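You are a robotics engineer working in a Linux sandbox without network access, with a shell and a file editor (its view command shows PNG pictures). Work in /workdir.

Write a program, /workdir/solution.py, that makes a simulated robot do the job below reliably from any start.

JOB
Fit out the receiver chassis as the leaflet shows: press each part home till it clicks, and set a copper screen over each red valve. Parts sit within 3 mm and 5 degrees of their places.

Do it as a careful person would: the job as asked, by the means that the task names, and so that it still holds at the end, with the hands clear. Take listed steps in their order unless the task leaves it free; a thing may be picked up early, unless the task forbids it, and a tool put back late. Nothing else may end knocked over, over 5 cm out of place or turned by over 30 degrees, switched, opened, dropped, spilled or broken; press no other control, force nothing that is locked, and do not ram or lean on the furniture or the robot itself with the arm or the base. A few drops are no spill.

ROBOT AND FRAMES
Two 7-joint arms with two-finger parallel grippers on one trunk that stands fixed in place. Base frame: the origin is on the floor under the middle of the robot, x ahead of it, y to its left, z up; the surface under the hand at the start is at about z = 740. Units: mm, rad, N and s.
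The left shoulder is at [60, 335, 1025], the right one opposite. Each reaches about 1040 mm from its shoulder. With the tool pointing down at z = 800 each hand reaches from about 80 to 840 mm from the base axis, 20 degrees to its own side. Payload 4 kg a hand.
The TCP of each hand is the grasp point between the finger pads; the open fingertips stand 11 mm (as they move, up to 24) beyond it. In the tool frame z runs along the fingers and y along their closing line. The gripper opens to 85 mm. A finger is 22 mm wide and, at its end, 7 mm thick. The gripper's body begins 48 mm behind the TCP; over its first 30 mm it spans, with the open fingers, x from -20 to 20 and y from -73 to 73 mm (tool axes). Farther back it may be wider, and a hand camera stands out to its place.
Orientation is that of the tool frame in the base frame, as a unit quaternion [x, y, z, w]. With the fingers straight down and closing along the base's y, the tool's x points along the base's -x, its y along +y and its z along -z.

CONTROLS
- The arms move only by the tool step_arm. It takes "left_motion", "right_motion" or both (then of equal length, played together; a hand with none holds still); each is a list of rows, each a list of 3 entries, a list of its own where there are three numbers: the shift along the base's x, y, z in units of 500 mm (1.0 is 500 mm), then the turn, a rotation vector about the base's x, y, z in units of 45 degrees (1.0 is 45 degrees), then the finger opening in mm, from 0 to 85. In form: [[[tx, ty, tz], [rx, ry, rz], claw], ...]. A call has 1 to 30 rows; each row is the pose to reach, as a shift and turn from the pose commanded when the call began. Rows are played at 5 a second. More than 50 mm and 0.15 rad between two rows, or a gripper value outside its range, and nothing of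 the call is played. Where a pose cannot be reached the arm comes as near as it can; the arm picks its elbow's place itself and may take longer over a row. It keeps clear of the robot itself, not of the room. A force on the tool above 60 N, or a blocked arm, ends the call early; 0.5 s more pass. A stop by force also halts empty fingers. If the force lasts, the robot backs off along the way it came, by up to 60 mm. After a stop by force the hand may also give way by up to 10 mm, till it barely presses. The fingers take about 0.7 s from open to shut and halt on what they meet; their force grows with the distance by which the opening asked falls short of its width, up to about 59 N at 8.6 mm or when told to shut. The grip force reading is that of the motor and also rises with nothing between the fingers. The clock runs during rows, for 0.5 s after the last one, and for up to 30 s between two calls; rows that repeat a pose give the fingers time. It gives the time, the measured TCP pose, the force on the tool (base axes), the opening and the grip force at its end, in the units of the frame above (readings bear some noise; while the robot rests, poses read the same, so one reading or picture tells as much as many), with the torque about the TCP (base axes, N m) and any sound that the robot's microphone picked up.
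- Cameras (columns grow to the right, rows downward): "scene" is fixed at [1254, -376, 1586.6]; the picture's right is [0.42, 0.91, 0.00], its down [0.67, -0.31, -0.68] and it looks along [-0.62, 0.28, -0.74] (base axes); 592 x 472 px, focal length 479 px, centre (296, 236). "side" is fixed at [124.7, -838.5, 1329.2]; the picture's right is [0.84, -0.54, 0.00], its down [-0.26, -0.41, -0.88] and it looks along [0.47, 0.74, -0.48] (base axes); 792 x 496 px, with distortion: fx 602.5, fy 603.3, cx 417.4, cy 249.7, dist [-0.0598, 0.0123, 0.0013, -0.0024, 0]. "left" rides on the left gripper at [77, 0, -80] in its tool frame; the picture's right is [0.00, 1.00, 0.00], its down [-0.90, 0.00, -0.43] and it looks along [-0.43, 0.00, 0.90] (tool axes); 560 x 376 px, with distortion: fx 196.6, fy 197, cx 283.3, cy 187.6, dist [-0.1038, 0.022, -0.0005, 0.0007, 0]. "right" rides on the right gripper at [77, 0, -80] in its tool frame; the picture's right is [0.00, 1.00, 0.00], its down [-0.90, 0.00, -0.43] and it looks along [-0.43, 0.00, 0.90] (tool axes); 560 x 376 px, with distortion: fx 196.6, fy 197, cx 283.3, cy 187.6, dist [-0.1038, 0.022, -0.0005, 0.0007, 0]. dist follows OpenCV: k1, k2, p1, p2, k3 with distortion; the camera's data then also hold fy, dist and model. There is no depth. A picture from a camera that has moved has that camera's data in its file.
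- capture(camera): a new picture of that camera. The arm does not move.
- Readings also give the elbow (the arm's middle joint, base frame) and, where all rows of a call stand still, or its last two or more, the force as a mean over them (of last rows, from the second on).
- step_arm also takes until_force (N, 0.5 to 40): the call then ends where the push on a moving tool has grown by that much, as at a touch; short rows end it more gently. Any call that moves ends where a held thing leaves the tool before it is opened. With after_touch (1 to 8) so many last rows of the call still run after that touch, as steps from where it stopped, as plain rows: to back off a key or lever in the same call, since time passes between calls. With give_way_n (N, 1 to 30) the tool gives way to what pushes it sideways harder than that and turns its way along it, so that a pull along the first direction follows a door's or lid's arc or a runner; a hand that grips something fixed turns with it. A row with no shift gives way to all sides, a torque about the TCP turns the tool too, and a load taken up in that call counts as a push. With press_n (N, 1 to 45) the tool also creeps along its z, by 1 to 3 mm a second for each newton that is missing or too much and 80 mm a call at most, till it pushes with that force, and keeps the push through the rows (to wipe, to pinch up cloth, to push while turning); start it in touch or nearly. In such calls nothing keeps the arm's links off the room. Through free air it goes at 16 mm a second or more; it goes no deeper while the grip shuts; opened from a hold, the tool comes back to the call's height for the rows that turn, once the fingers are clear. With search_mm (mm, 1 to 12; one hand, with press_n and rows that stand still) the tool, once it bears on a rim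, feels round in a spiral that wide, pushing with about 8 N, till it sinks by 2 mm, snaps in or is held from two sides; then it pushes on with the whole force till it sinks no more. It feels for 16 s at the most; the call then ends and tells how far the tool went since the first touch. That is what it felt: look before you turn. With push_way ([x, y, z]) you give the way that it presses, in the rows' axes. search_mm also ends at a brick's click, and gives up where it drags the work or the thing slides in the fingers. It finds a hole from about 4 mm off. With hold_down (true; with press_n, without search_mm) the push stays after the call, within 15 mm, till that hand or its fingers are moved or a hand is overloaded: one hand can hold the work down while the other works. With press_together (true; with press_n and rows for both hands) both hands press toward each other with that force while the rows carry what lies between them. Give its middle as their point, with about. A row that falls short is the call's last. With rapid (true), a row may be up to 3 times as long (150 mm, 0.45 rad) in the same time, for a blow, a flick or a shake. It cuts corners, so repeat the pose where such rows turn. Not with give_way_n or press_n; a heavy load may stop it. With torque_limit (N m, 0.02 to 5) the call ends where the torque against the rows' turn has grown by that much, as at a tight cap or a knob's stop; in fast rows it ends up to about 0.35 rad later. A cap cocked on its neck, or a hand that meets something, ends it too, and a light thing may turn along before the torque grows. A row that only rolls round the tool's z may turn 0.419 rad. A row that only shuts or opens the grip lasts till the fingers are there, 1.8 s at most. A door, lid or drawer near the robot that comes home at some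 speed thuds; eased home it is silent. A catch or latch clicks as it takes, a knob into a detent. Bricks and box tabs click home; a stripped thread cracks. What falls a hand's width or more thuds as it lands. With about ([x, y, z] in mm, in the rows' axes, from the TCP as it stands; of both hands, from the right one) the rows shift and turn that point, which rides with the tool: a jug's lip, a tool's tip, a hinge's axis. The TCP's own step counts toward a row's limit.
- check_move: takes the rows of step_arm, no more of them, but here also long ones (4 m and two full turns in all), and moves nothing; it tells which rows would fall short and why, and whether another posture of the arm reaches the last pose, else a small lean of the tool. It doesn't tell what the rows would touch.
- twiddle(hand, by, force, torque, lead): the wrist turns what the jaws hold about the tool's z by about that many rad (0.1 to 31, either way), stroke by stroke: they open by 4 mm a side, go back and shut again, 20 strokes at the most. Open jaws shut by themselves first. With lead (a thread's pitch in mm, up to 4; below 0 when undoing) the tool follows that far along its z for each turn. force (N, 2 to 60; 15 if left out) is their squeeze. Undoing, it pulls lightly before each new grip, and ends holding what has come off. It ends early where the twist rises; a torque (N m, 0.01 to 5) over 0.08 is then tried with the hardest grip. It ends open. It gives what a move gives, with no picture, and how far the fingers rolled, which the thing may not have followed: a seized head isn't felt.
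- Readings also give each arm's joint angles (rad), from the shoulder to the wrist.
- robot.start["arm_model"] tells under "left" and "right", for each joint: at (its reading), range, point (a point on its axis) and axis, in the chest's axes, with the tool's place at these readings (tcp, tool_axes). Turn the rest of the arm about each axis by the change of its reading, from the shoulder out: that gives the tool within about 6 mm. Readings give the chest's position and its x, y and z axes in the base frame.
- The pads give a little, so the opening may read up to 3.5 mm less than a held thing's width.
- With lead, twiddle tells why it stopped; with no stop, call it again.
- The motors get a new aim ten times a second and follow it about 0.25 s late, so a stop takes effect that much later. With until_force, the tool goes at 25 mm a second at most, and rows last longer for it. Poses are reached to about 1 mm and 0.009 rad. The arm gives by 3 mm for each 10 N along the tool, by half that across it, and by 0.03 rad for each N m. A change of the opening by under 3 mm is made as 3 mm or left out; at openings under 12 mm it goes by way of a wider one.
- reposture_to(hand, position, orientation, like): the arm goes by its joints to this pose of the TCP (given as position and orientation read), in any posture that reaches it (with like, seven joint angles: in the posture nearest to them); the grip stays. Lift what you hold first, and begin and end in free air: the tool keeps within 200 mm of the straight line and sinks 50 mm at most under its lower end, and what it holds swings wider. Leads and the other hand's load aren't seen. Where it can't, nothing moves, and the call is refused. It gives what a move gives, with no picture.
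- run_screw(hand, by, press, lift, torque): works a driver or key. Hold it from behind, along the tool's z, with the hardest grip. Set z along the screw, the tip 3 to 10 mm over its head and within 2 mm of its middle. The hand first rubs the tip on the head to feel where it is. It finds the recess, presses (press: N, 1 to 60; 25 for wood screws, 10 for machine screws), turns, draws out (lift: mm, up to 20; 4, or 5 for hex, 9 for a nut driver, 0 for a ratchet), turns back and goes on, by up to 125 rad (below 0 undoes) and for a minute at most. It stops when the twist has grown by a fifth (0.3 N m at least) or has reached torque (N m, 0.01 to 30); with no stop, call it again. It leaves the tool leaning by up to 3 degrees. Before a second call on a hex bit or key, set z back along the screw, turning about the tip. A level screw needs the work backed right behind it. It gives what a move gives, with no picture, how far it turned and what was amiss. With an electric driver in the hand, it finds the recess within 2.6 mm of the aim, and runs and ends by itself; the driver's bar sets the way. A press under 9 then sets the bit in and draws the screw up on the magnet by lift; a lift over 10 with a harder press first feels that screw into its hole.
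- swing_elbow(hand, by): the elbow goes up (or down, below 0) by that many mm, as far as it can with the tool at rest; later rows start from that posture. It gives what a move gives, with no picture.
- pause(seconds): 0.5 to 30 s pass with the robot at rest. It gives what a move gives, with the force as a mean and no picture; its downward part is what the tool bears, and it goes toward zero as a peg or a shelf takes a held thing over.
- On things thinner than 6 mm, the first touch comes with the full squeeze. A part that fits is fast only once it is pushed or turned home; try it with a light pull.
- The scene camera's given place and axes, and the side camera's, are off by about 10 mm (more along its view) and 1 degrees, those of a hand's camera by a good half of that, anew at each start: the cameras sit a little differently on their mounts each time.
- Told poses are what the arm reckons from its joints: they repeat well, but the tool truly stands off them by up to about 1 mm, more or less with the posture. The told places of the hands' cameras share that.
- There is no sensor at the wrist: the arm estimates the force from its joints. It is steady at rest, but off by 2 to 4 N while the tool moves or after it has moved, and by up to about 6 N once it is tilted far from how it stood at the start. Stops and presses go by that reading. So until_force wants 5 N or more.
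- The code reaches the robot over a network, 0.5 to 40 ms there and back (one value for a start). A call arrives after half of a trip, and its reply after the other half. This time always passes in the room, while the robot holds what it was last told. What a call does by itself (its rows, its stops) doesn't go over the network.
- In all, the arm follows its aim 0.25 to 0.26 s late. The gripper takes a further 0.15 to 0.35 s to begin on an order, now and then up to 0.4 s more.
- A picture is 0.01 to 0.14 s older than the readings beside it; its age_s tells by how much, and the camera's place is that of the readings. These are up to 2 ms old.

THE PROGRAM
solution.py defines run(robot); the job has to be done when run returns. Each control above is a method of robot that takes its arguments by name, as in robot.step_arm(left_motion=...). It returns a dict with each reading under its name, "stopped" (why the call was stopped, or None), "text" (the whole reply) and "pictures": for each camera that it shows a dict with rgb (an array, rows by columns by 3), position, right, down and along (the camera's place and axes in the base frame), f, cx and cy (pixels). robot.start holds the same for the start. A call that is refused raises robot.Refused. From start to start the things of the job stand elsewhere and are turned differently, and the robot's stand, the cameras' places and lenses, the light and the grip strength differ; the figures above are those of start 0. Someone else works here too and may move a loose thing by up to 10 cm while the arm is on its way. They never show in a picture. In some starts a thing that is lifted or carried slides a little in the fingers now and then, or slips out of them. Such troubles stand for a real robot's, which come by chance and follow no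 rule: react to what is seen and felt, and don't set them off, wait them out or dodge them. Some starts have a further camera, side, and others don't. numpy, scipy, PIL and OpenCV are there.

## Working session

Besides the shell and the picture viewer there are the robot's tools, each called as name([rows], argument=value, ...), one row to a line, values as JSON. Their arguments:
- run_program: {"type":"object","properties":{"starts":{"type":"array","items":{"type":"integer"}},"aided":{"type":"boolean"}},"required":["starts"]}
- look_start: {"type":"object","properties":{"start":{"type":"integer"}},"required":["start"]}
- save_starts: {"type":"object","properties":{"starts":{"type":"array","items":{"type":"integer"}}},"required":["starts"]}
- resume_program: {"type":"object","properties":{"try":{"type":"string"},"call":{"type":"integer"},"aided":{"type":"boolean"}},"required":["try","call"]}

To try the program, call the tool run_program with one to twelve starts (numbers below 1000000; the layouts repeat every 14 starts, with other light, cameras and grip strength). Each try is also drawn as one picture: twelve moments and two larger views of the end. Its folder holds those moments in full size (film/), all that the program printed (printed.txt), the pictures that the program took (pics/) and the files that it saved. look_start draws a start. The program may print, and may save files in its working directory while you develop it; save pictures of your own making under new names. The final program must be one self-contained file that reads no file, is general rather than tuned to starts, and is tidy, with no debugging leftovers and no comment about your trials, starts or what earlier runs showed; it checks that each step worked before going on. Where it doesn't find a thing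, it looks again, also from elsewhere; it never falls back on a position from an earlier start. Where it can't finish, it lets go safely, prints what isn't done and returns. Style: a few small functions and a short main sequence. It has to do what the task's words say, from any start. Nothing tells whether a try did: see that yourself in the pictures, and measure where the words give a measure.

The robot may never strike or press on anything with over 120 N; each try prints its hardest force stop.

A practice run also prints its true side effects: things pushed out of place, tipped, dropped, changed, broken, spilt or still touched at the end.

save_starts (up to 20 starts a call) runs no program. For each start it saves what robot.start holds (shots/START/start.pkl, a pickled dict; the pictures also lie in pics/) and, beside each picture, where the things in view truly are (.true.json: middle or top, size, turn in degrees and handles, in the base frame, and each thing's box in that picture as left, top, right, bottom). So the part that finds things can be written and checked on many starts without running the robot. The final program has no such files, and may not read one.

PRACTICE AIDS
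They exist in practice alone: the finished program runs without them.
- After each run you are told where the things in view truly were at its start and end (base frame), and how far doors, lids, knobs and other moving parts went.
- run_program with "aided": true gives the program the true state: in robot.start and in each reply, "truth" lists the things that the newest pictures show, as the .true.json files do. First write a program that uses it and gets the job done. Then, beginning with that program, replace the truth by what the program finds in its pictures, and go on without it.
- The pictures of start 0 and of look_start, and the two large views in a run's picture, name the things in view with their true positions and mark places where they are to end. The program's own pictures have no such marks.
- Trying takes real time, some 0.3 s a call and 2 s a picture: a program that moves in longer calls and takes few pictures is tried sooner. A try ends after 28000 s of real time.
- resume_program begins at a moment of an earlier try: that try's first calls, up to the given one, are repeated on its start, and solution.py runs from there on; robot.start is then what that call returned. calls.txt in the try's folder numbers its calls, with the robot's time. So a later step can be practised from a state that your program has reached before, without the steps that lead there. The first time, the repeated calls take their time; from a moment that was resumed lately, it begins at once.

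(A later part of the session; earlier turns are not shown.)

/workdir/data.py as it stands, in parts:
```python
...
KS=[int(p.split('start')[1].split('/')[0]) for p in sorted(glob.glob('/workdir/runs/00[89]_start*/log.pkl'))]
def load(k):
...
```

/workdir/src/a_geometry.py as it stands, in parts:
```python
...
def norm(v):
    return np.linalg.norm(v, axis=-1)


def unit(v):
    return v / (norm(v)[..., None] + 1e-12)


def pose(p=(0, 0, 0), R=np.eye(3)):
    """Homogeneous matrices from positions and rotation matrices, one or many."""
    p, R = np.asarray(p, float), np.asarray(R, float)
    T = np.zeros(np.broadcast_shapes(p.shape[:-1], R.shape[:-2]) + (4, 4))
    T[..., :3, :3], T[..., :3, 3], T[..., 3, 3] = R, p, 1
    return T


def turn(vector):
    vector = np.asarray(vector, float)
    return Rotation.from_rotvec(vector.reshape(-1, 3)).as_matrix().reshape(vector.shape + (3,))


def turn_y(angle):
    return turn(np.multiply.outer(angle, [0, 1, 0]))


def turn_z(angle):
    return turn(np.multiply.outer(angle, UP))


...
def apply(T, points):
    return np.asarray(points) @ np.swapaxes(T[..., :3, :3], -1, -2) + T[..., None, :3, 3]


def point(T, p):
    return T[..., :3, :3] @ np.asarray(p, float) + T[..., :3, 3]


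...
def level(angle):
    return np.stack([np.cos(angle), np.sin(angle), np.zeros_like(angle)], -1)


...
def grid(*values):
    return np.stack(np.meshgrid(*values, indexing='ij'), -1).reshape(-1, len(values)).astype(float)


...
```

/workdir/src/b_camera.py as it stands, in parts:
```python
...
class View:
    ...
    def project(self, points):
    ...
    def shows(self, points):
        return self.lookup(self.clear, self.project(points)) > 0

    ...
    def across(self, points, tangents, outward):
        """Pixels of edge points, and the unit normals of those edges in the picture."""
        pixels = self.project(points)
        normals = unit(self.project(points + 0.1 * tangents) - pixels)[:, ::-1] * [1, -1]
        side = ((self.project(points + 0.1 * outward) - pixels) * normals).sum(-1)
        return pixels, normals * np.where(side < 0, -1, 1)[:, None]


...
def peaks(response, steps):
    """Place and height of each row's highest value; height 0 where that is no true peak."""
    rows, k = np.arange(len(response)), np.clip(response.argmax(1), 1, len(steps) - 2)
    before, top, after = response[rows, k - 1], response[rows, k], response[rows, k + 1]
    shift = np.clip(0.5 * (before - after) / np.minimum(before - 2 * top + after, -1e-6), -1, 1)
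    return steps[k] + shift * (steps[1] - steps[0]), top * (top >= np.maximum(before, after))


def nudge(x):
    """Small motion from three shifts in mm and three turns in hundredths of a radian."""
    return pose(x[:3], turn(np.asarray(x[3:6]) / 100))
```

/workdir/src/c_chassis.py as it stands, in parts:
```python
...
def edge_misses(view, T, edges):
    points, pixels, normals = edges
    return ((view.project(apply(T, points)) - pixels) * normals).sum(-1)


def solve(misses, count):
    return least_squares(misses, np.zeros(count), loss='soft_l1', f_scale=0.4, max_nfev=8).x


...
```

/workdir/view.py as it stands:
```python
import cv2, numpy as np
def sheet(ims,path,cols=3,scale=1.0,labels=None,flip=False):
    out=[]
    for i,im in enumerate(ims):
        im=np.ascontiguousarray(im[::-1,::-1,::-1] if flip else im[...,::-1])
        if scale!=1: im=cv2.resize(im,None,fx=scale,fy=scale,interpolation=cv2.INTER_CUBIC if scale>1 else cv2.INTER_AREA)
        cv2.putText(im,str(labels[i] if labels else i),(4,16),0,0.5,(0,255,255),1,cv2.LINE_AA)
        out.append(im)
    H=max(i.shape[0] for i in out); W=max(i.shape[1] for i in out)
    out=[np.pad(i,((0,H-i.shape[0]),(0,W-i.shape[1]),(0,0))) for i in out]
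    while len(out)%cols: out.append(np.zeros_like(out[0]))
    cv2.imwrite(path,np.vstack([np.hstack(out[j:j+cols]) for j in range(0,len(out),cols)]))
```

View /workdir/start0/pics/000_scene.png

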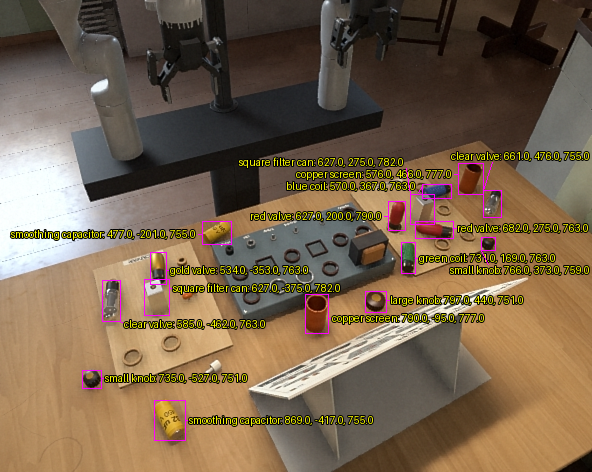

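```bash
cd /workdir; cat > t4.py <<'E'
from data import *
V,C,truth,cor,ok,D=load(100)
print(len(V),[(v.hand,r['tag']) for v,r in zip(V,D['log'])])
for t in truth: print(t)
sheet([v.rgb.astype(np.uint8) for v,r in zip(V,D['log']) if r['tag']=='survey'],'tmp/a.png',3)
E
python t4.py
```

```text
15 [('right', 'cal'), ('right', 'cal'), ('right', 'cal'), ('right', 'cal'), ('right', 'survey'), ('right', 'survey'), ('right', 'survey'), ('right', 'survey'), ('left', 'cal'), ('left', 'cal'), ('left', 'cal'), ('left', 'survey'), ('left', 'survey'), ('left', 'survey'), ('left', 'survey')]
{'name': 'copper screen', 'centre': [714.0, 230.0, 785.0], 'size': [42.0, 42.0, 74.0], 'yaw': -70.0, 'tilt': 0, 'foot_top_z': [748.0, 822.0]}
{'name': 'copper screen', 'centre': [445.0, -479.0, 777.0], 'size': [42.0, 42.0, 74.0], 'yaw': 173.0, 'tilt': 0, 'foot_top_z': [740.0, 814.0]}
{'name': 'green coil', 'centre': [563.0, 270.0, 763.0], 'size': [30.0, 30.0, 68.0], 'yaw': 15.0, 'tilt': 90, 'foot_top_z': [745.0, 780.0]}
{'name': 'blue coil', 'centre': [488.0, 55.0, 755.0], 'size': [30.0, 30.0, 68.0], 'yaw': -7.0, 'tilt': 90, 'foot_top_z': [740.0, 770.0]}
{'name': 'red valve', 'centre': [446.0, 193.0, 757.0], 'size': [31.0, 31.0, 84.0], 'yaw': -100.0, 'tilt': 84, 'foot_top_z': [732.0, 782.0]}
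{'name': 'red valve', 'centre': [637.0, 207.0, 790.0], 'size': [31.0, 31.0, 84.0], 'yaw': -87.0, 'tilt': 0, 'foot_top_z': [748.0, 832.0]}
{'name': 'gold valve', 'centre': [811.0, -158.0, 755.0], 'size': [31.0, 31.0, 78.0], 'yaw': 78.0, 'tilt': 90, 'foot_top_z': [740.0, 771.0]}
{'name': 'clear valve', 'centre': [838.0, 305.0, 756.0], 'size': [31.0, 31.0, 92.0], 'yaw': 65.0, 'tilt': 90, 'foot_top_z': [736.0, 775.0]}
{'name': 'clear valve', 'centre': [467.0, -255.0, 760.0], 'size': [31.0, 31.0, 92.0], 'yaw': 174.0, 'tilt': 81, 'foot_top_z': [737.0, 783.0]}
{'name': 'square filter can', 'centre': [633.0, 282.0, 782.0], 'size': [32.0, 32.0, 68.0], 'yaw': -87.0, 'tilt': 0, 'foot_top_z': [748.0, 816.0]}
{'name': 'square filter can', 'centre': [639.0, -367.0, 782.0], 'size': [32.0, 32.0, 68.0], 'yaw': -93.0, 'tilt': 0, 'foot_top_z': [748.0, 816.0]}
{'name': 'smoothing capacitor', 'centre': [881.0, -415.0, 755.0], 'size': [30.0, 30.0, 62.0], 'yaw': -22.0, 'tilt': 90, 'foot_top_z': [739.0, 771.0]}
{'name': 'smoothing capacitor', 'centre': [692.0, -383.0, 763.0], 'size': [30.0, 30.0, 62.0], 'yaw': 159.0, 'tilt': 90, 'foot_top_z': [748.0, 778.0]}
{'name': 'large knob', 'centre': [597.0, 395.0, 758.0], 'size': [42.0, 42.0, 22.0], 'yaw': 164.0, 'tilt': 22, 'foot_top_z': [738.0, 778.0]}
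{'name': 'small knob', 'centre': [489.0, 269.0, 759.0], 'size': [28.0, 28.0, 22.0], 'yaw': 98.0, 'tilt': 0, 'foot_top_z': [748.0, 770.0]}
{'name': 'small knob', 'centre': [761.0, -285.0, 759.0], 'size': [28.0, 28.0, 22.0], 'yaw': 173.0, 'tilt': 0, 'foot_top_z': [748.0, 770.0]}
```

View /workdir/tmp/a.png

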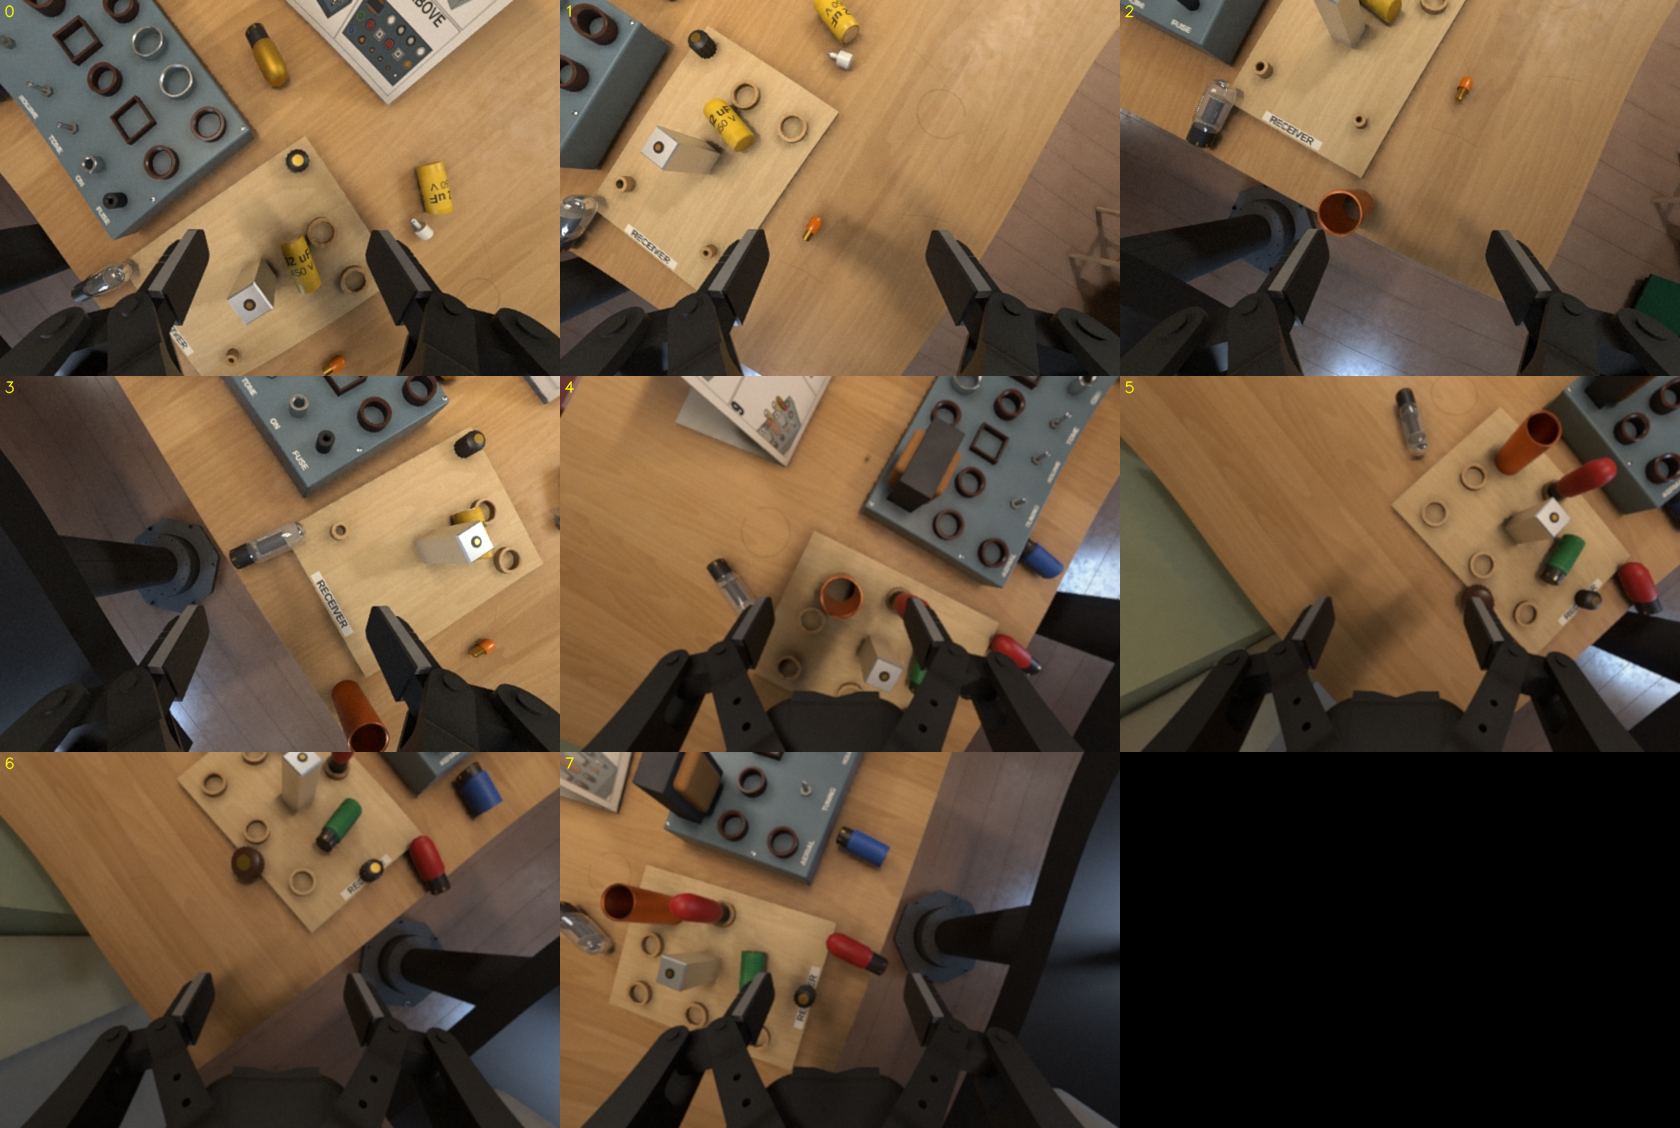

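```bash
cd /workdir; cat > t5.py <<'E'
from data import *
import collections
crops=collections.defaultdict(list)
for k in KS[:12]:
    V,C,truth,cor,ok,D=load(k)
    for t in truth:
        c=np.array(t['centre'])
        vs=[v for v in V if v.shows(c+CUBE*30).all()]
        if not vs: continue
        v=min(vs,key=lambda v:norm(v.eye-c)); u=v.project(c); s=norm(v.eye-c)
        crops[t['name']].append((s,cv2.resize(cv2.getRectSubPix(v.rgb,(int(110*197/s),)*2,tuple(map(float,u))),(165,165),interpolation=cv2.INTER_CUBIC).clip(0,255).astype(np.uint8)))
ims=[]
for n,l in crops.items():
    l.sort(key=lambda a:a[0]); ims+=[a[1] for a in (l+l)[:9]]
sheet(ims,'tmp/a.png',9,labels=['']*200)
E
python t5.py; cat meas0.py | head -30
```

```text
import pickle, cv2, numpy as np
from view import sheet
from cam0 import *
L=pickle.load(open('runs/004_start0/log.pkl','rb'))
x=pickle.load(open('tmp/cal1.pkl','rb'))
def mk(r):
    h=0 if r['hand']=='right' else 1
    v=View(r['pic'],x[:12].reshape(2,6)[h]*[1,1,1,.01,.01,.01]); v.c=v.c+x[24:26]; v.f=v.f+x[26]
    v.p=v.p-(1 if h else -1)*x[27:30]
    return v
V=[mk(r) for r in L if r['tag']=='cal']
PV=[mk(r) for r in L if r['tag']=='part']
def grid(v,x0,x1,y0,y1,z,res,step=10,o=(0,0)):
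    im=v.ortho(x0+o[0],x1+o[0],y0+o[1],y1+o[1],z,res)
    g=im.copy()
    for a in range(int(np.ceil(x0/step))*step,x1,step):
        cv2.line(g,(0,round((x1-a)/res)),(im.shape[1],round((x1-a)/res)),(255,255,0)); cv2.putText(im,str(a),(0,round((x1-a)/res)),0,0.35,(255,255,0))
    for a in range(int(np.ceil(y0/step))*step,y1,step):
        cv2.line(g,(round((y1-a)/res),0),(round((y1-a)/res),im.shape[0]),(255,255,0)); cv2.putText(im,str(a),(round((y1-a)/res),im.shape[0]-3),0,0.35,(255,255,0))
    return cv2.addWeighted(im,.75,g,.25,0)
if __name__=='__main__':
    o=(641.4,-50)
    sheet([grid(V[i],-110,-45,-190,190,z,0.2,o=o) for i,z in((0,787),(9,787),(11,787),(2,787),(10,784.5))],'tmp/a.png',1)
```

View /workdir/tmp/a.png

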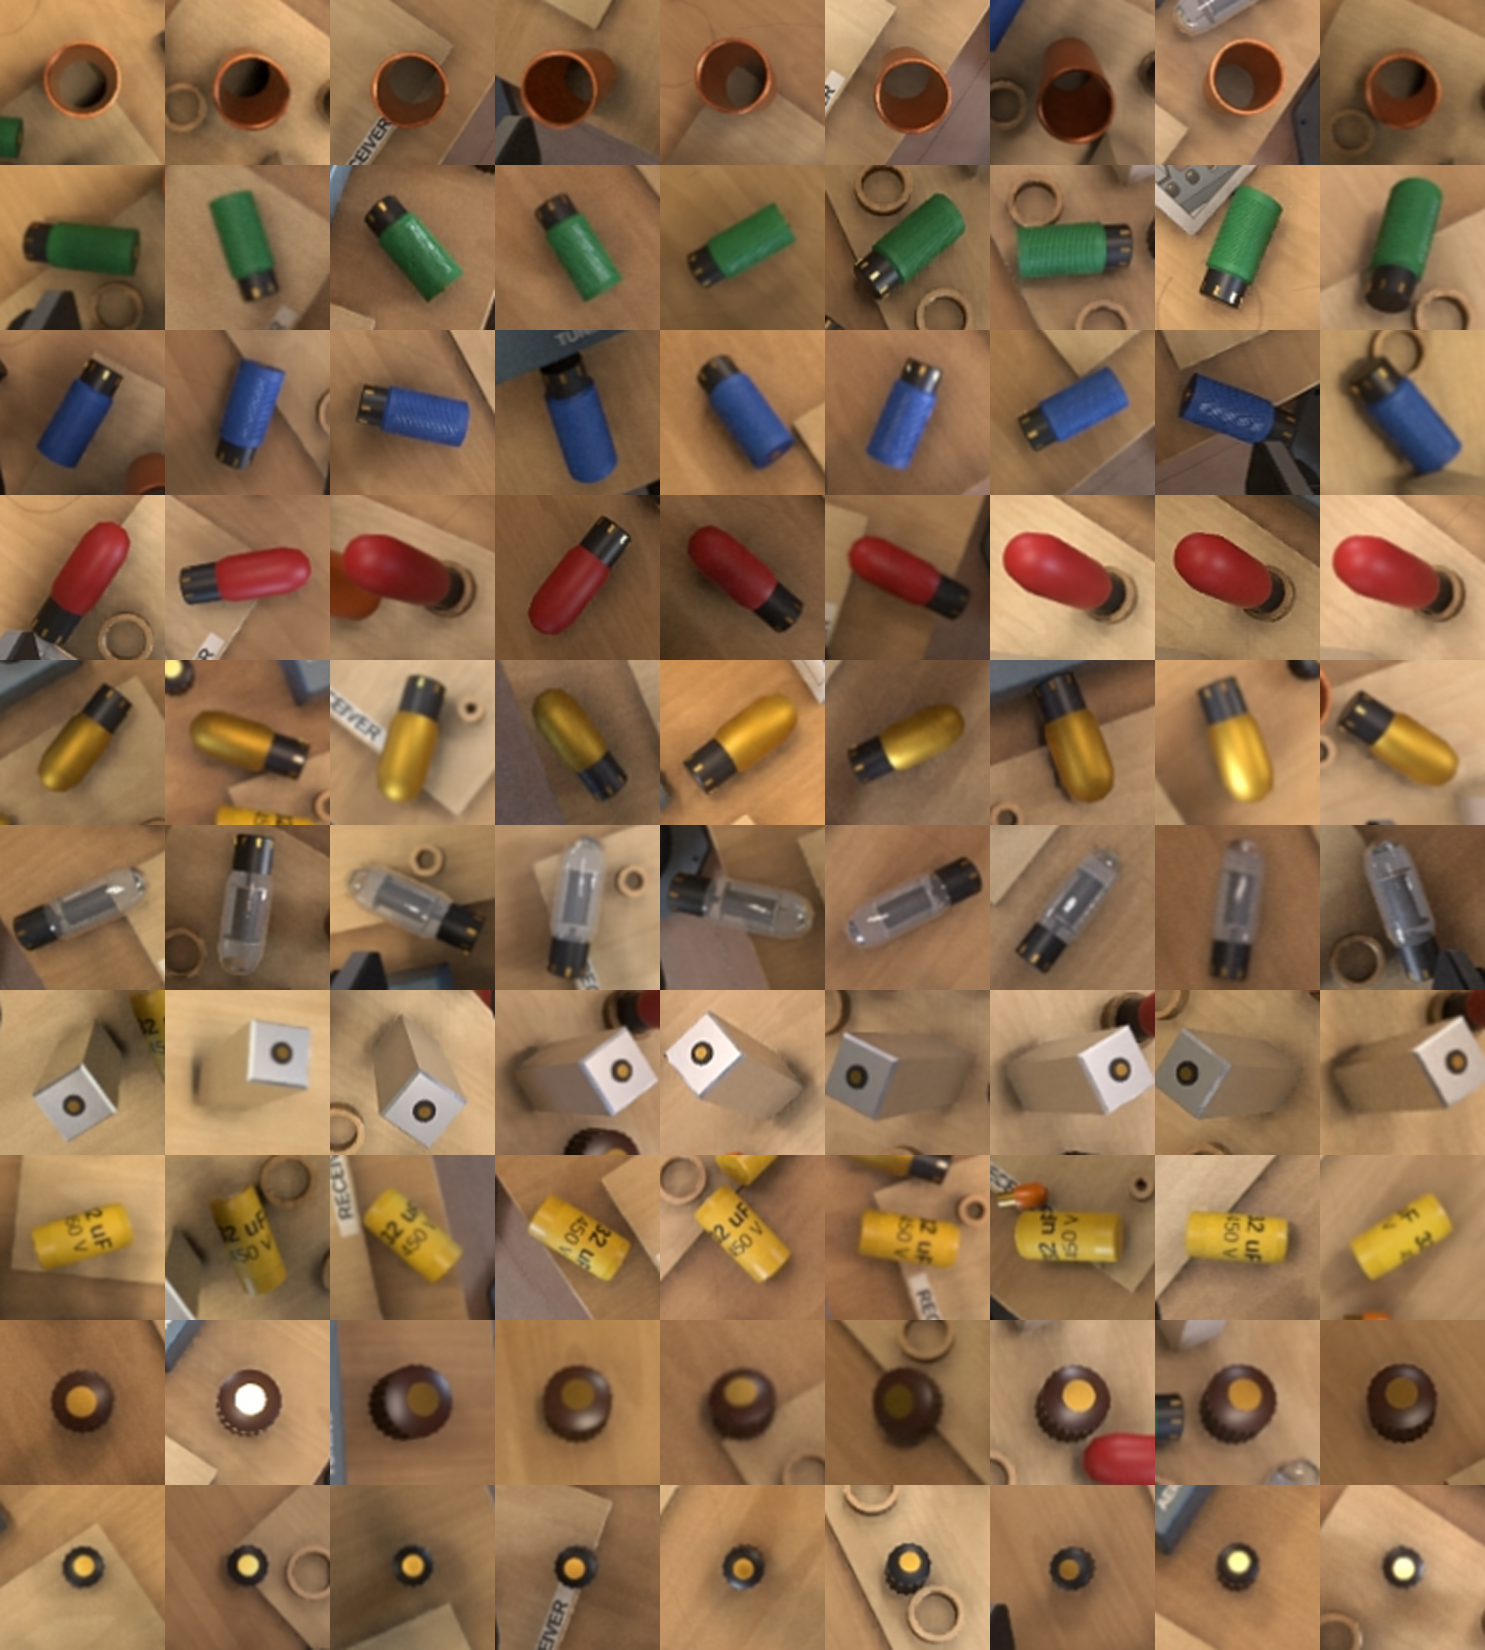

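```bash
cd /workdir; cat > src/f_colours.py <<'E'
from e_motion import *

# ------------------------------------------------------------------- colours
# Features: log red/green, log blue/green and log brightness, each relative to the table's wood.
# A row holds a colour's three means, three spreads and three correlations.

COLOURS = {
    'wood':   [0.00, 0.00, -0.05, 0.04, 0.06, 0.25, 0.0, 0.0, 0.0],
    'tray':   [-0.10, 0.00, 0.10, 0.04, 0.06, 0.25, 0.0, 0.0, 0.0],
    'paint':  [-0.50, 0.45, -0.30, 0.08, 0.08, 0.30, 0.0, 0.0, 0.0],
    'black':  [-0.20, 0.35, -1.10, 0.10, 0.12, 0.30, 0.0, 0.0, 0.0],
    'brown':  [0.20, 0.30, -0.90, 0.12, 0.12, 0.30, 0.0, 0.0, 0.0],
    'red':    [0.95, 0.40, -0.50, 0.20, 0.12, 0.30, 0.0, 0.0, 0.0],
    'green':  [-0.95, -0.20, -0.50, 0.20, 0.15, 0.30, 0.0, 0.0, 0.0],
    'blue':   [-0.70, 1.00, -0.40, 0.15, 0.20, 0.30, 0.0, 0.0, 0.0],
    'yellow': [-0.05, -1.10, -0.05, 0.06, 0.30, 0.30, 0.0, 0.0, 0.0],
    'gold':   [0.05, -0.90, -0.20, 0.08, 0.30, 0.35, 0.0, 0.0, 0.0],
    'copper': [0.50, -0.35, -0.45, 0.20, 0.25, 0.40, 0.0, 0.0, 0.0],
    'orange': [0.50, -0.90, -0.10, 0.15, 0.30, 0.30, 0.0, 0.0, 0.0],
    'white':  [-0.22, 0.36, 0.35, 0.06, 0.08, 0.25, 0.0, 0.0, 0.0],
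    'glass':  [-0.18, 0.32, -0.15, 0.08, 0.10, 0.25, 0.0, 0.0, 0.0],
}
import os, json
if os.path.exists('/workdir/colours.json'): COLOURS = json.load(open('/workdir/colours.json'))
COLOUR_INDEX = {name: k for k, name in enumerate(list(COLOURS) + ['any'])}


def features(rgb):
    logs = np.log(rgb + 6)
    return np.stack([logs[..., 0] - logs[..., 1], logs[..., 2] - logs[..., 1], np.log(rgb.mean(-1) + 6)], -1)


def wood_tone(views, chassis):
    """The features of the bare table in one camera's pictures."""
    spots = apply(chassis, grid(np.arange(-200, 300, 15), np.arange(-640, 641, 15), [TABLE - CHASSIS_TOP]))
    pixels = np.vstack([view.project(spots[view.shows(spots)]).round().astype(int) @ [[0, 1], [1, 0]] for view in views[:0]] + [np.zeros((0, 2))])
    tones = np.vstack([features(view.rgb[tuple(view.project(spots[view.shows(spots)]).round().astype(int).T[::-1])])
                       for view in views])
    tones = tones[tones[:, 0] - tones[:, 1] > 0.3]
    return np.median(tones[tones[:, 0] > np.median(tones[:, 0])], 0)


def classify(view, wood):
    """Gives the view, for each colour, the chance (0 to 255) that a pixel has it."""
    tones = features(cv2.GaussianBlur(view.rgb, (0, 0), 0.6)).reshape(-1, 3) - wood.astype(np.float32)
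    odds = np.full((len(COLOUR_INDEX), len(tones)), 0.03, np.float32)
    for k, (*mean, a, b, c, ab, ac, bc) in enumerate(COLOURS.values()):
        root = np.linalg.cholesky(np.outer([a, b, c], [a, b, c]) * [[1, ab, ac], [ab, 1, bc], [ac, bc, 1]])
        off = (tones - np.float32(mean)) @ np.float32(inv(root).T)
        odds[k] = (0.2 if k else 1) / np.linalg.det(root) / (1 + np.einsum('ij,ij->i', off, off) / 9) ** 6
    view.chances = (255 * odds / odds.sum(0)).astype(np.uint8).reshape((-1,) + view.clear.shape)
    return view
E
sed -i '/pixels = np.vstack(\[view.project(spots/d' src/f_colours.py
cat > t6.py <<'E'
from data import *
from f_colours import *
PAL=np.array([(120,90,60),(190,170,120),(80,130,150),(0,0,0),(90,30,30),(255,0,0),(0,200,0),(0,0,255),(255,255,0),(190,150,0),(220,90,60),(255,140,0),(255,255,255),(160,160,200),(255,0,255)],np.uint8)
def prep(k):
    V,C,truth,cor,ok,D=load(k)
    for h in cor:
        vs=[v for v in V if v.hand==h]; w=wood_tone(vs,C)
        for v in vs: v.wood=w; classify(v,w)
    return V,C,truth
if __name__=='__main__':
  ims=[]
  for k in (100,103,106,109):
    t=time.time(); V,C,truth=prep(k); print(time.time()-t,V[0].wood,V[-1].wood,[wood_tone([v],C)[2].round(2) for v in V])
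    for i in(4,7,13): ims+=[np.vstack([V[i].rgb.astype(np.uint8),PAL[V[i].chances.argmax(0)]])]
  sheet(ims,'tmp/a.png',6,scale=0.6)
E
python t6.py
```

```text
2.648636817932129 [ 0.29 -0.45  4.82] [ 0.33 -0.47  4.66] [np.float32(4.81), np.float32(4.69), np.float32(4.75), np.float32(4.85), np.float32(4.81), np.float32(4.89), np.float32(4.79), np.float32(4.85), np.float32(4.77), np.float32(4.69), np.float32(4.67), np.float32(4.76), np.float32(4.64), np.float32(4.61), np.float32(4.65)]
3.1162309646606445 [ 0.27 -0.39  4.89] [ 0.28 -0.37  5.03] [np.float32(5.02), np.float32(4.96), np.float32(4.88), np.float32(5.01), np.float32(4.98), np.float32(4.77), np.float32(4.89), np.float32(4.93), np.float32(4.99), np.float32(5.04), np.float32(5.0), np.float32(5.05), np.float32(5.13), np.float32(5.14), np.float32(4.95)]
2.238665819168091 [ 0.28 -0.37  4.89] [ 0.25 -0.34  4.92] [np.float32(4.96), np.float32(4.92), np.float32(4.94), np.float32(4.93), np.float32(4.97), np.float32(4.84), np.float32(4.83), np.float32(4.95), np.float32(4.87), np.float32(4.89), np.float32(4.95), np.float32(4.94), np.float32(4.97), np.float32(5.03), np.float32(4.94)]
2.237358808517456 [ 0.33 -0.47  4.81] [ 0.34 -0.42  4.81] [np.float32(4.82), np.float32(4.75), np.float32(4.85), np.float32(4.85), np.float32(4.92), np.float32(4.74), np.float32(4.76), np.float32(4.85), np.float32(4.77), np.float32(4.82), np.float32(4.76), np.float32(4.81), np.float32(4.83), np.float32(4.93), np.float32(4.82)]
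```

View /workdir/tmp/a.png

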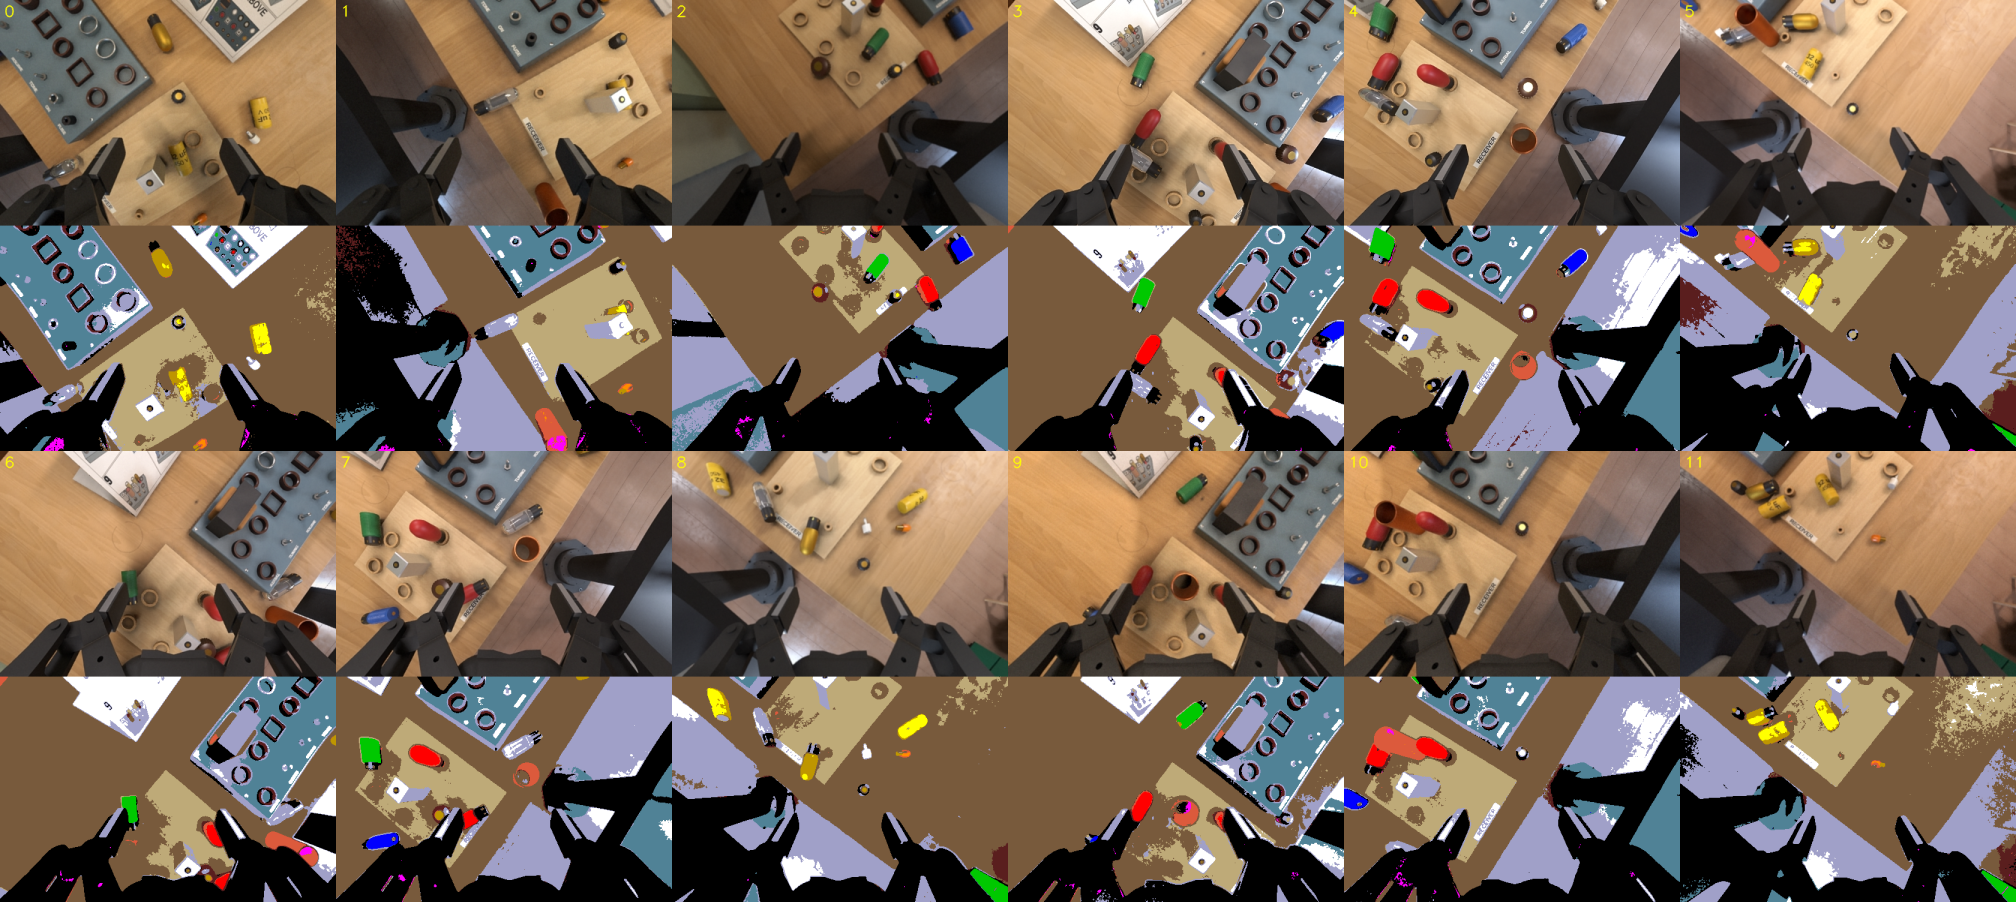

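```bash
cd /workdir; cat > src/g_parts.py <<'E'
from f_colours import *

# --------------------------------------------------------------------- parts
# A part's frame: origin in the middle of its lower end, z along it toward its top.

RANDOM = np.random.default_rng(0)


class Kind:
    """Shape and colours of a kind of part; a row of the profile is height, radius and the colour up to there."""

    def __init__(self, name, profile, square=False):
        self.name, self.square = name, square
        rows, colours = [(0., 0.)], []
        for height, radius, colour in profile:
            count = int(np.hypot(height - rows[-1][0], radius - rows[-1][1]) / 5) + 1
            rows += list(np.linspace(rows[-1], (height, radius), count + 1)[1:])
            colours += [COLOUR_INDEX[colour]] * count
        self.heights, self.radii = np.array(rows).T
        self.length, self.radius = self.heights.max(), self.radii.max()
        self.middle = UP * self.length / 2
        circle = level(np.arange(24) * np.pi / 12)
        circle /= np.abs(circle).max(-1, keepdims=True) if square else 1
        self.corners = self.radii[:, None, None] * circle + self.heights[:, None, None] * UP
        a, b = self.corners, np.roll(self.corners, -1, 1)
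        self.centres = (a[:-1] + a[1:] + b[:-1] + b[1:]).reshape(-1, 3) / 4
        self.areas = np.cross(b[:-1] - a[1:], b[1:] - a[:-1]).reshape(-1, 3) / 2
        self.colours = np.repeat(colours, 24)
        faces = np.arange(len(self.colours)).reshape(-1, 24)
        self.edge_faces = np.r_[np.c_[faces[:-1].ravel(), faces[1:].ravel()], np.c_[faces.ravel(), np.roll(faces, 1, 1).ravel()]]
        self.edge_ends = np.stack([np.r_[a[1:-1], a[:-1]].reshape(-1, 3), np.r_[b[1:-1], a[1:]].reshape(-1, 3)], 1)
        chance = norm(self.areas) * (self.colours != COLOUR_INDEX['any'])
        self.sample = np.searchsorted(np.cumsum(chance), (np.arange(160) + RANDOM.random(160)) / 160 * chance.sum())
        self.main = np.bincount(self.colours[self.sample]).argmax()

    def lowest(self, T):
        """Height of the lowest point of parts in the poses T."""
        spread = np.abs(T[..., 2, :2]).sum(-1) if self.square else norm(T[..., 2, :2])
        return T[..., 2, 3] + (T[..., 2, 2, None] * self.heights - spread[..., None] * self.radii).min(-1)

    def holds(self, points, margin=0.):
        """Which points, given in the part's frame, lie inside it."""
        radial = np.abs(points[..., :2]).max(-1) if self.square else norm(points[..., :2])
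        steps = np.maximum.accumulate(self.heights)
        return radial < np.interp(np.clip(points[..., 2], margin, None), steps, self.radii, 0, 0) - margin


def valve(name, length, colour):
    dome = [(length - 15.5 + 15.5 * np.sin(a), 15.5 * np.cos(a), colour) for a in np.radians([0, 22, 45, 68, 90])]
    return Kind(name, [(0, 13, 'black'), (22, 13, 'black'), (32, 15.5, colour)] + dome)


def coil(name, colour):
    return Kind(name, [(0, 13, 'black'), (16, 13, 'black'), (16, 15, colour), (68, 15, colour), (68, 0, 'any')])


def knob(name, radius, colour):
    return Kind(name, [(0, radius, colour), (14, radius, colour), (22, 0.6 * radius, colour), (22, 0.5 * radius, colour),
                       (22, 0, 'gold')])


RED, GOLD, CLEAR = valve('red valve', 84, 'red'), valve('gold valve', 78, 'gold'), valve('clear valve', 92, 'glass')
BLUE, GREEN = coil('blue coil', 'blue'), coil('green coil', 'green')
LARGE_KNOB, SMALL_KNOB = knob('large knob', 21, 'brown'), knob('small knob', 14, 'black')
CAPACITOR = Kind('capacitor', [(0, 15, 'any'), (62, 15, 'yellow'), (62, 0, 'any')])
CAN = Kind('square can', [(0, 16, 'any'), (68, 16, 'any'), (68, 7, 'white'), (68, 0, 'any')], square=True)
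SCREEN = Kind('copper screen', [(0, 18.5, 'any'), (0, 21, 'copper'), (74, 21, 'copper'), (74, 18.5, 'copper'), (74, 0, 'any')])
LAMP = Kind('lamp', [(0, 5, 'gold'), (14, 5, 'gold'), (18, 8, 'orange'), (25, 8, 'orange'), (30, 5.5, 'orange'), (32, 0, 'orange')])
FUSE = Kind('fuse', [(0, 3, 'white'), (14, 3, 'white'), (14, 8.7, 'white'), (30, 8.7, 'white'), (30, 0, 'white')])
KINDS = [RED, GREEN, BLUE, CAPACITOR, GOLD, SCREEN, CAN, CLEAR, LARGE_KNOB, SMALL_KNOB, LAMP, FUSE]


def agreement(kind, poses, views):
    """For each pose, the picture area that has the part's colours there, and all the area that can be seen."""
    k = kind.sample
    centres = apply(poses, kind.centres[k])
    normals = unit(kind.areas[k]) @ np.swapaxes(poses[..., :3, :3], -1, -2)
    matching = seen = 1e-9
    for view in views:
        rays = view.eye - centres
        at = np.clip(view.project(centres).round().astype(int), 0, view.size - 1)
        inside = ((at > 0) & (at < view.size - 1)).all(-1) & (view.clear[at[..., 1], at[..., 0]] > 0)
        area = np.maximum((normals * rays).sum(-1), 0) / norm(rays) ** 3 * inside
        matching = matching + (area * view.chances[kind.colours[k], at[..., 1], at[..., 0]]).sum(-1) / 255
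        seen = seen + area.sum(-1)
    return matching, seen


def evolve(score, poses, shift, swivel, rounds=7):
    """Improves poses by random steps that shrink; score may also mend the poses that it is given."""
    for k in range(rounds + 1):
        scores = score(poses)
        best = poses[np.argsort(-scores)[:10 if k < rounds / 2 else 4]]
        poses = best[np.arange(200) % len(best)]
        steps = RANDOM.normal(size=(2, 200, 3)) * 0.68 ** k * (np.arange(200) >= len(best))[:, None]
        poses = pose(poses[:, :3, 3] + steps[0] * shift, turn(steps[1] * swivel) @ poses[:, :3, :3])
    return best[0]


def search(kind, views, spot, floor):
    """Best pose of a part that lies or stands near a spot, with its lowest point between the two heights floor."""
    count = 900
    slope = RANDOM.choice([0, 0, 0, 0.15, -0.15, np.pi / 2, np.pi / 2], count)
    middles = spot + RANDOM.normal(size=(count, 3)) * kind.length / 6
    poses = pose(middles, turn_z(RANDOM.uniform(-np.pi, np.pi, count)) @ turn_y(np.pi / 2 - slope))

    def score(poses):
        lowest = kind.lowest(poses @ pose(-kind.middle))
        poses[:, 2, 3] += np.clip(lowest, *floor) - lowest
        matching, seen = agreement(kind, poses @ pose(-kind.middle), views)
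        return matching - 0.25 * seen
    return evolve(score, poses, 4., 0.15) @ pose(-kind.middle)


def outline(kind, T, view):
    """The part's edges in a view: points, their pixels, the normals there, and the colours inside and outside."""
    eye = point(inv(T), view.eye)
    front = (((eye - kind.centres) * kind.areas).sum(-1) > 0)[kind.edge_faces]
    faces = np.where(front[:, :1], kind.edge_faces, kind.edge_faces[:, ::-1])
    colours, rim = kind.colours[faces], front[:, 0] != front[:, 1]
    ends, points = kind.edge_ends, kind.edge_ends.mean(1)
    keep = np.nonzero((rim | front[:, 0] & (colours[:, 0] != colours[:, 1])) & view.shows(apply(T, points)))[0]
    rays = points[keep, None] + unit(eye - points[keep])[:, None] * np.array([3, 6, 12, 24])[:, None]
    keep = keep[~kind.holds(rays, 0.3).any(1)]
    outward = np.where(rim[:, None], unit(kind.areas[faces]).sum(1), np.diff(kind.centres[faces], axis=1)[:, 0])[keep]
    pixels, normals = view.across(apply(T, points[keep]), unit(ends[keep, 1] - ends[keep, 0]) @ T[:3, :3].T,
                                  unit(outward) @ T[:3, :3].T)
    return points[keep], pixels, normals, colours[keep, 0], np.where(rim, COLOUR_INDEX['any'], colours[:, 1])[keep]


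def part_edges(kind, T, view, reach):
    """Edges found within reach millimetres of where the pose puts them, and how many were looked for."""
    points, pixels, normals, inner, outer = outline(kind, T, view)
    span = max(1.5, reach * view.focal[0] / norm(view.eye - point(T, kind.middle)))
    steps = np.arange(-span - 2, span + 2.1, 0.5)
    at = pixels[:, None] + steps[:, None] * normals[:, None]
    rgb = cv2.remap(view.rgb, np.float32(at), None, cv2.INTER_LINEAR) if len(at) else np.zeros(at.shape[:2] + (3,))
    at = np.clip(at.round().astype(int), 0, view.size - 1)
    chance = sum(sign * (colour != COLOUR_INDEX['any'])[:, None] * view.chances[colour[:, None], at[..., 1], at[..., 0]]
                 for sign, colour in ((1, inner), (-1, outer))) / 255
    drop = np.maximum(chance[:, :-8] + chance[:, 1:-7] - chance[:, 7:-1] - chance[:, 8:], 0) / 2
    contrast = norm(np.sqrt(rgb[:, 5:-3] + 4) - np.sqrt(rgb[:, 3:-5] + 4))
    offset, strength = peaks(contrast * (0.15 + drop), steps[4:-4])
    found = (strength > 0.12) & (view.clear[at[..., 1], at[..., 0]].min(1) > 0)
    return (points[found], (pixels + offset[:, None] * normals)[found], normals[found]), np.minimum(strength[found], 0.5) * 2


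def refine(kind, T, views, prior, reaches=(4, 2.5, 1.5)):
    """Fits the part's outline to the edges in the views; prior(T) gives further misses to keep small."""
    for reach in reaches:
        sightings = [(view, *part_edges(kind, T, view, reach)) for view in views]

        def moved(x):
            return T @ pose(kind.middle) @ nudge(x) @ pose(-kind.middle)

        def misses(x):
            return np.concatenate([edge_misses(view, moved(x), edges) * weights for view, edges, weights in sightings]
                                  + [prior(moved(x)), x * 0.1])
        T = moved(solve(misses, 6))
    return T
E
cat > t7.py <<'E'
from t6 import *
from g_parts import *
NAMES={'smoothing capacitor':'capacitor','square filter can':'square can'}
BY={k.name:k for k in KINDS}
def best_views(V,c,n=4):
    vs=[v for v in V if v.shows(c+CUBE*18).mean()>.7]
    return sorted(vs,key=lambda v:norm(v.eye-c))[:n]
def rest(kind):
    def f(T):
        l=kind.lowest(T); return [max(740-l,l-748,0)]
    return f
def draw(v,kind,T,size=130,mm=120):
    c=point(T,kind.middle); u=v.project(c); w=int(min(mm,kind.length*1.5+15)*197/norm(v.eye-c))|1; s=size/w
    im=cv2.resize(cv2.getRectSubPix(v.rgb,(w,w),tuple(map(float,u))),(size,size),interpolation=cv2.INTER_CUBIC).clip(0,255).astype(np.uint8)
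    for p in outline(kind,T,v)[1]:
        q=((p-u)*s+(size-1)/2).round().astype(int)
        if 0<=q.min() and q.max()<size: im[q[1],q[0]]=(0,255,255)
    return im
if __name__=='__main__':
  import collections; E=collections.defaultdict(list); F={}; ims=collections.defaultdict(list)
  for k in KS:
    V,C,truth=prep(k); t0=time.time(); F[k]=[]
    for t in truth:
        kind=BY[NAMES.get(t['name'],t['name'])]; c=np.array(t['centre']); vs=best_views(V,c)
        if not vs: print('unseen',k,t); continue
        T0=search(kind,vs,c+RANDOM.normal(size=3)*[5,5,0],(740,748)); T=refine(kind,T0,vs,rest(kind))
        m,s=agreement(kind,T,vs); e=point(T,kind.middle)-c; tilt=np.degrees(np.arccos(T[2,2]))
        E[kind.name].append([norm(point(T0,kind.middle)-c),norm(e),*e,abs(tilt-t['tilt']),m/s,e@T[:3,2]]); F[k].append((kind.name,T,norm(e),abs(tilt-t['tilt'])))
        ims[kind.name].append((norm(e),draw(vs[0],kind,T)))
  pickle.dump(F,open('tmp/fits.pkl','wb'))
  for n,e in E.items(): e=np.array(e); print(f'{n:14s} med',np.median(e,0),'max',e[:,[0,1,5]].max(0),'minpur',e[:,6].min().round(2))
  out=[]
  for n,l in ims.items(): l.sort(key=lambda a:-a[0]); out+=[a[1] for a in l[:3]+l[-5:]]
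  sheet(out,'tmp/a.png',8,labels=['']*200,scale=1.3)
E
time python t7.py
```

```text
copper screen  med [ 6.2   6.86  0.32  0.39  1.67 18.6   0.71  3.34] max [ 11.53  12.22 109.79] minpur 0.44
green coil     med [ 1.41  1.39 -0.1   0.14 -0.79  0.58  0.81 -0.22] max [5.45 2.05 0.91] minpur 0.71
blue coil      med [ 1.71  1.22 -0.1  -0.17 -0.71  0.47  0.8  -0.09] max [13.35 17.12 36.39] minpur 0.71
red valve      med [ 2.07  1.2  -0.01  0.21  0.34  1.47  0.68  0.48] max [4.57 2.73 6.21] minpur 0.53
gold valve     med [ 2.4   1.5  -0.29  0.29 -0.37  0.98  0.58  0.78] max [4.16 2.23 1.9 ] minpur 0.39
clear valve    med [ 3.32  1.93  0.41  0.08 -0.67  2.04  0.61  1.  ] max [ 9.27  9.84 13.35] minpur 0.3
square can     med [ 2.45  2.18  0.1   0.49 -1.8   1.6   0.91 -1.83] max [8.28 3.1  3.51] minpur 0.68
capacitor      med [ 2.4   1.96 -0.02  0.14 -1.14  0.53  0.55 -0.04] max [ 6.21  4.04 18.21] minpur 0.42
large knob     med [ 2.13  1.63  0.2  -0.22  0.95  1.95  0.49  0.99] max [5.35 2.04 3.83] minpur 0.35
small knob     med [ 1.96  1.34  0.29 -0.02  1.03  2.36  0.45  0.9 ] max [  4.67   3.64 102.69] minpur 0.21
real	2m26.381s
user	2m49.245s
sys	0m3.970s
```

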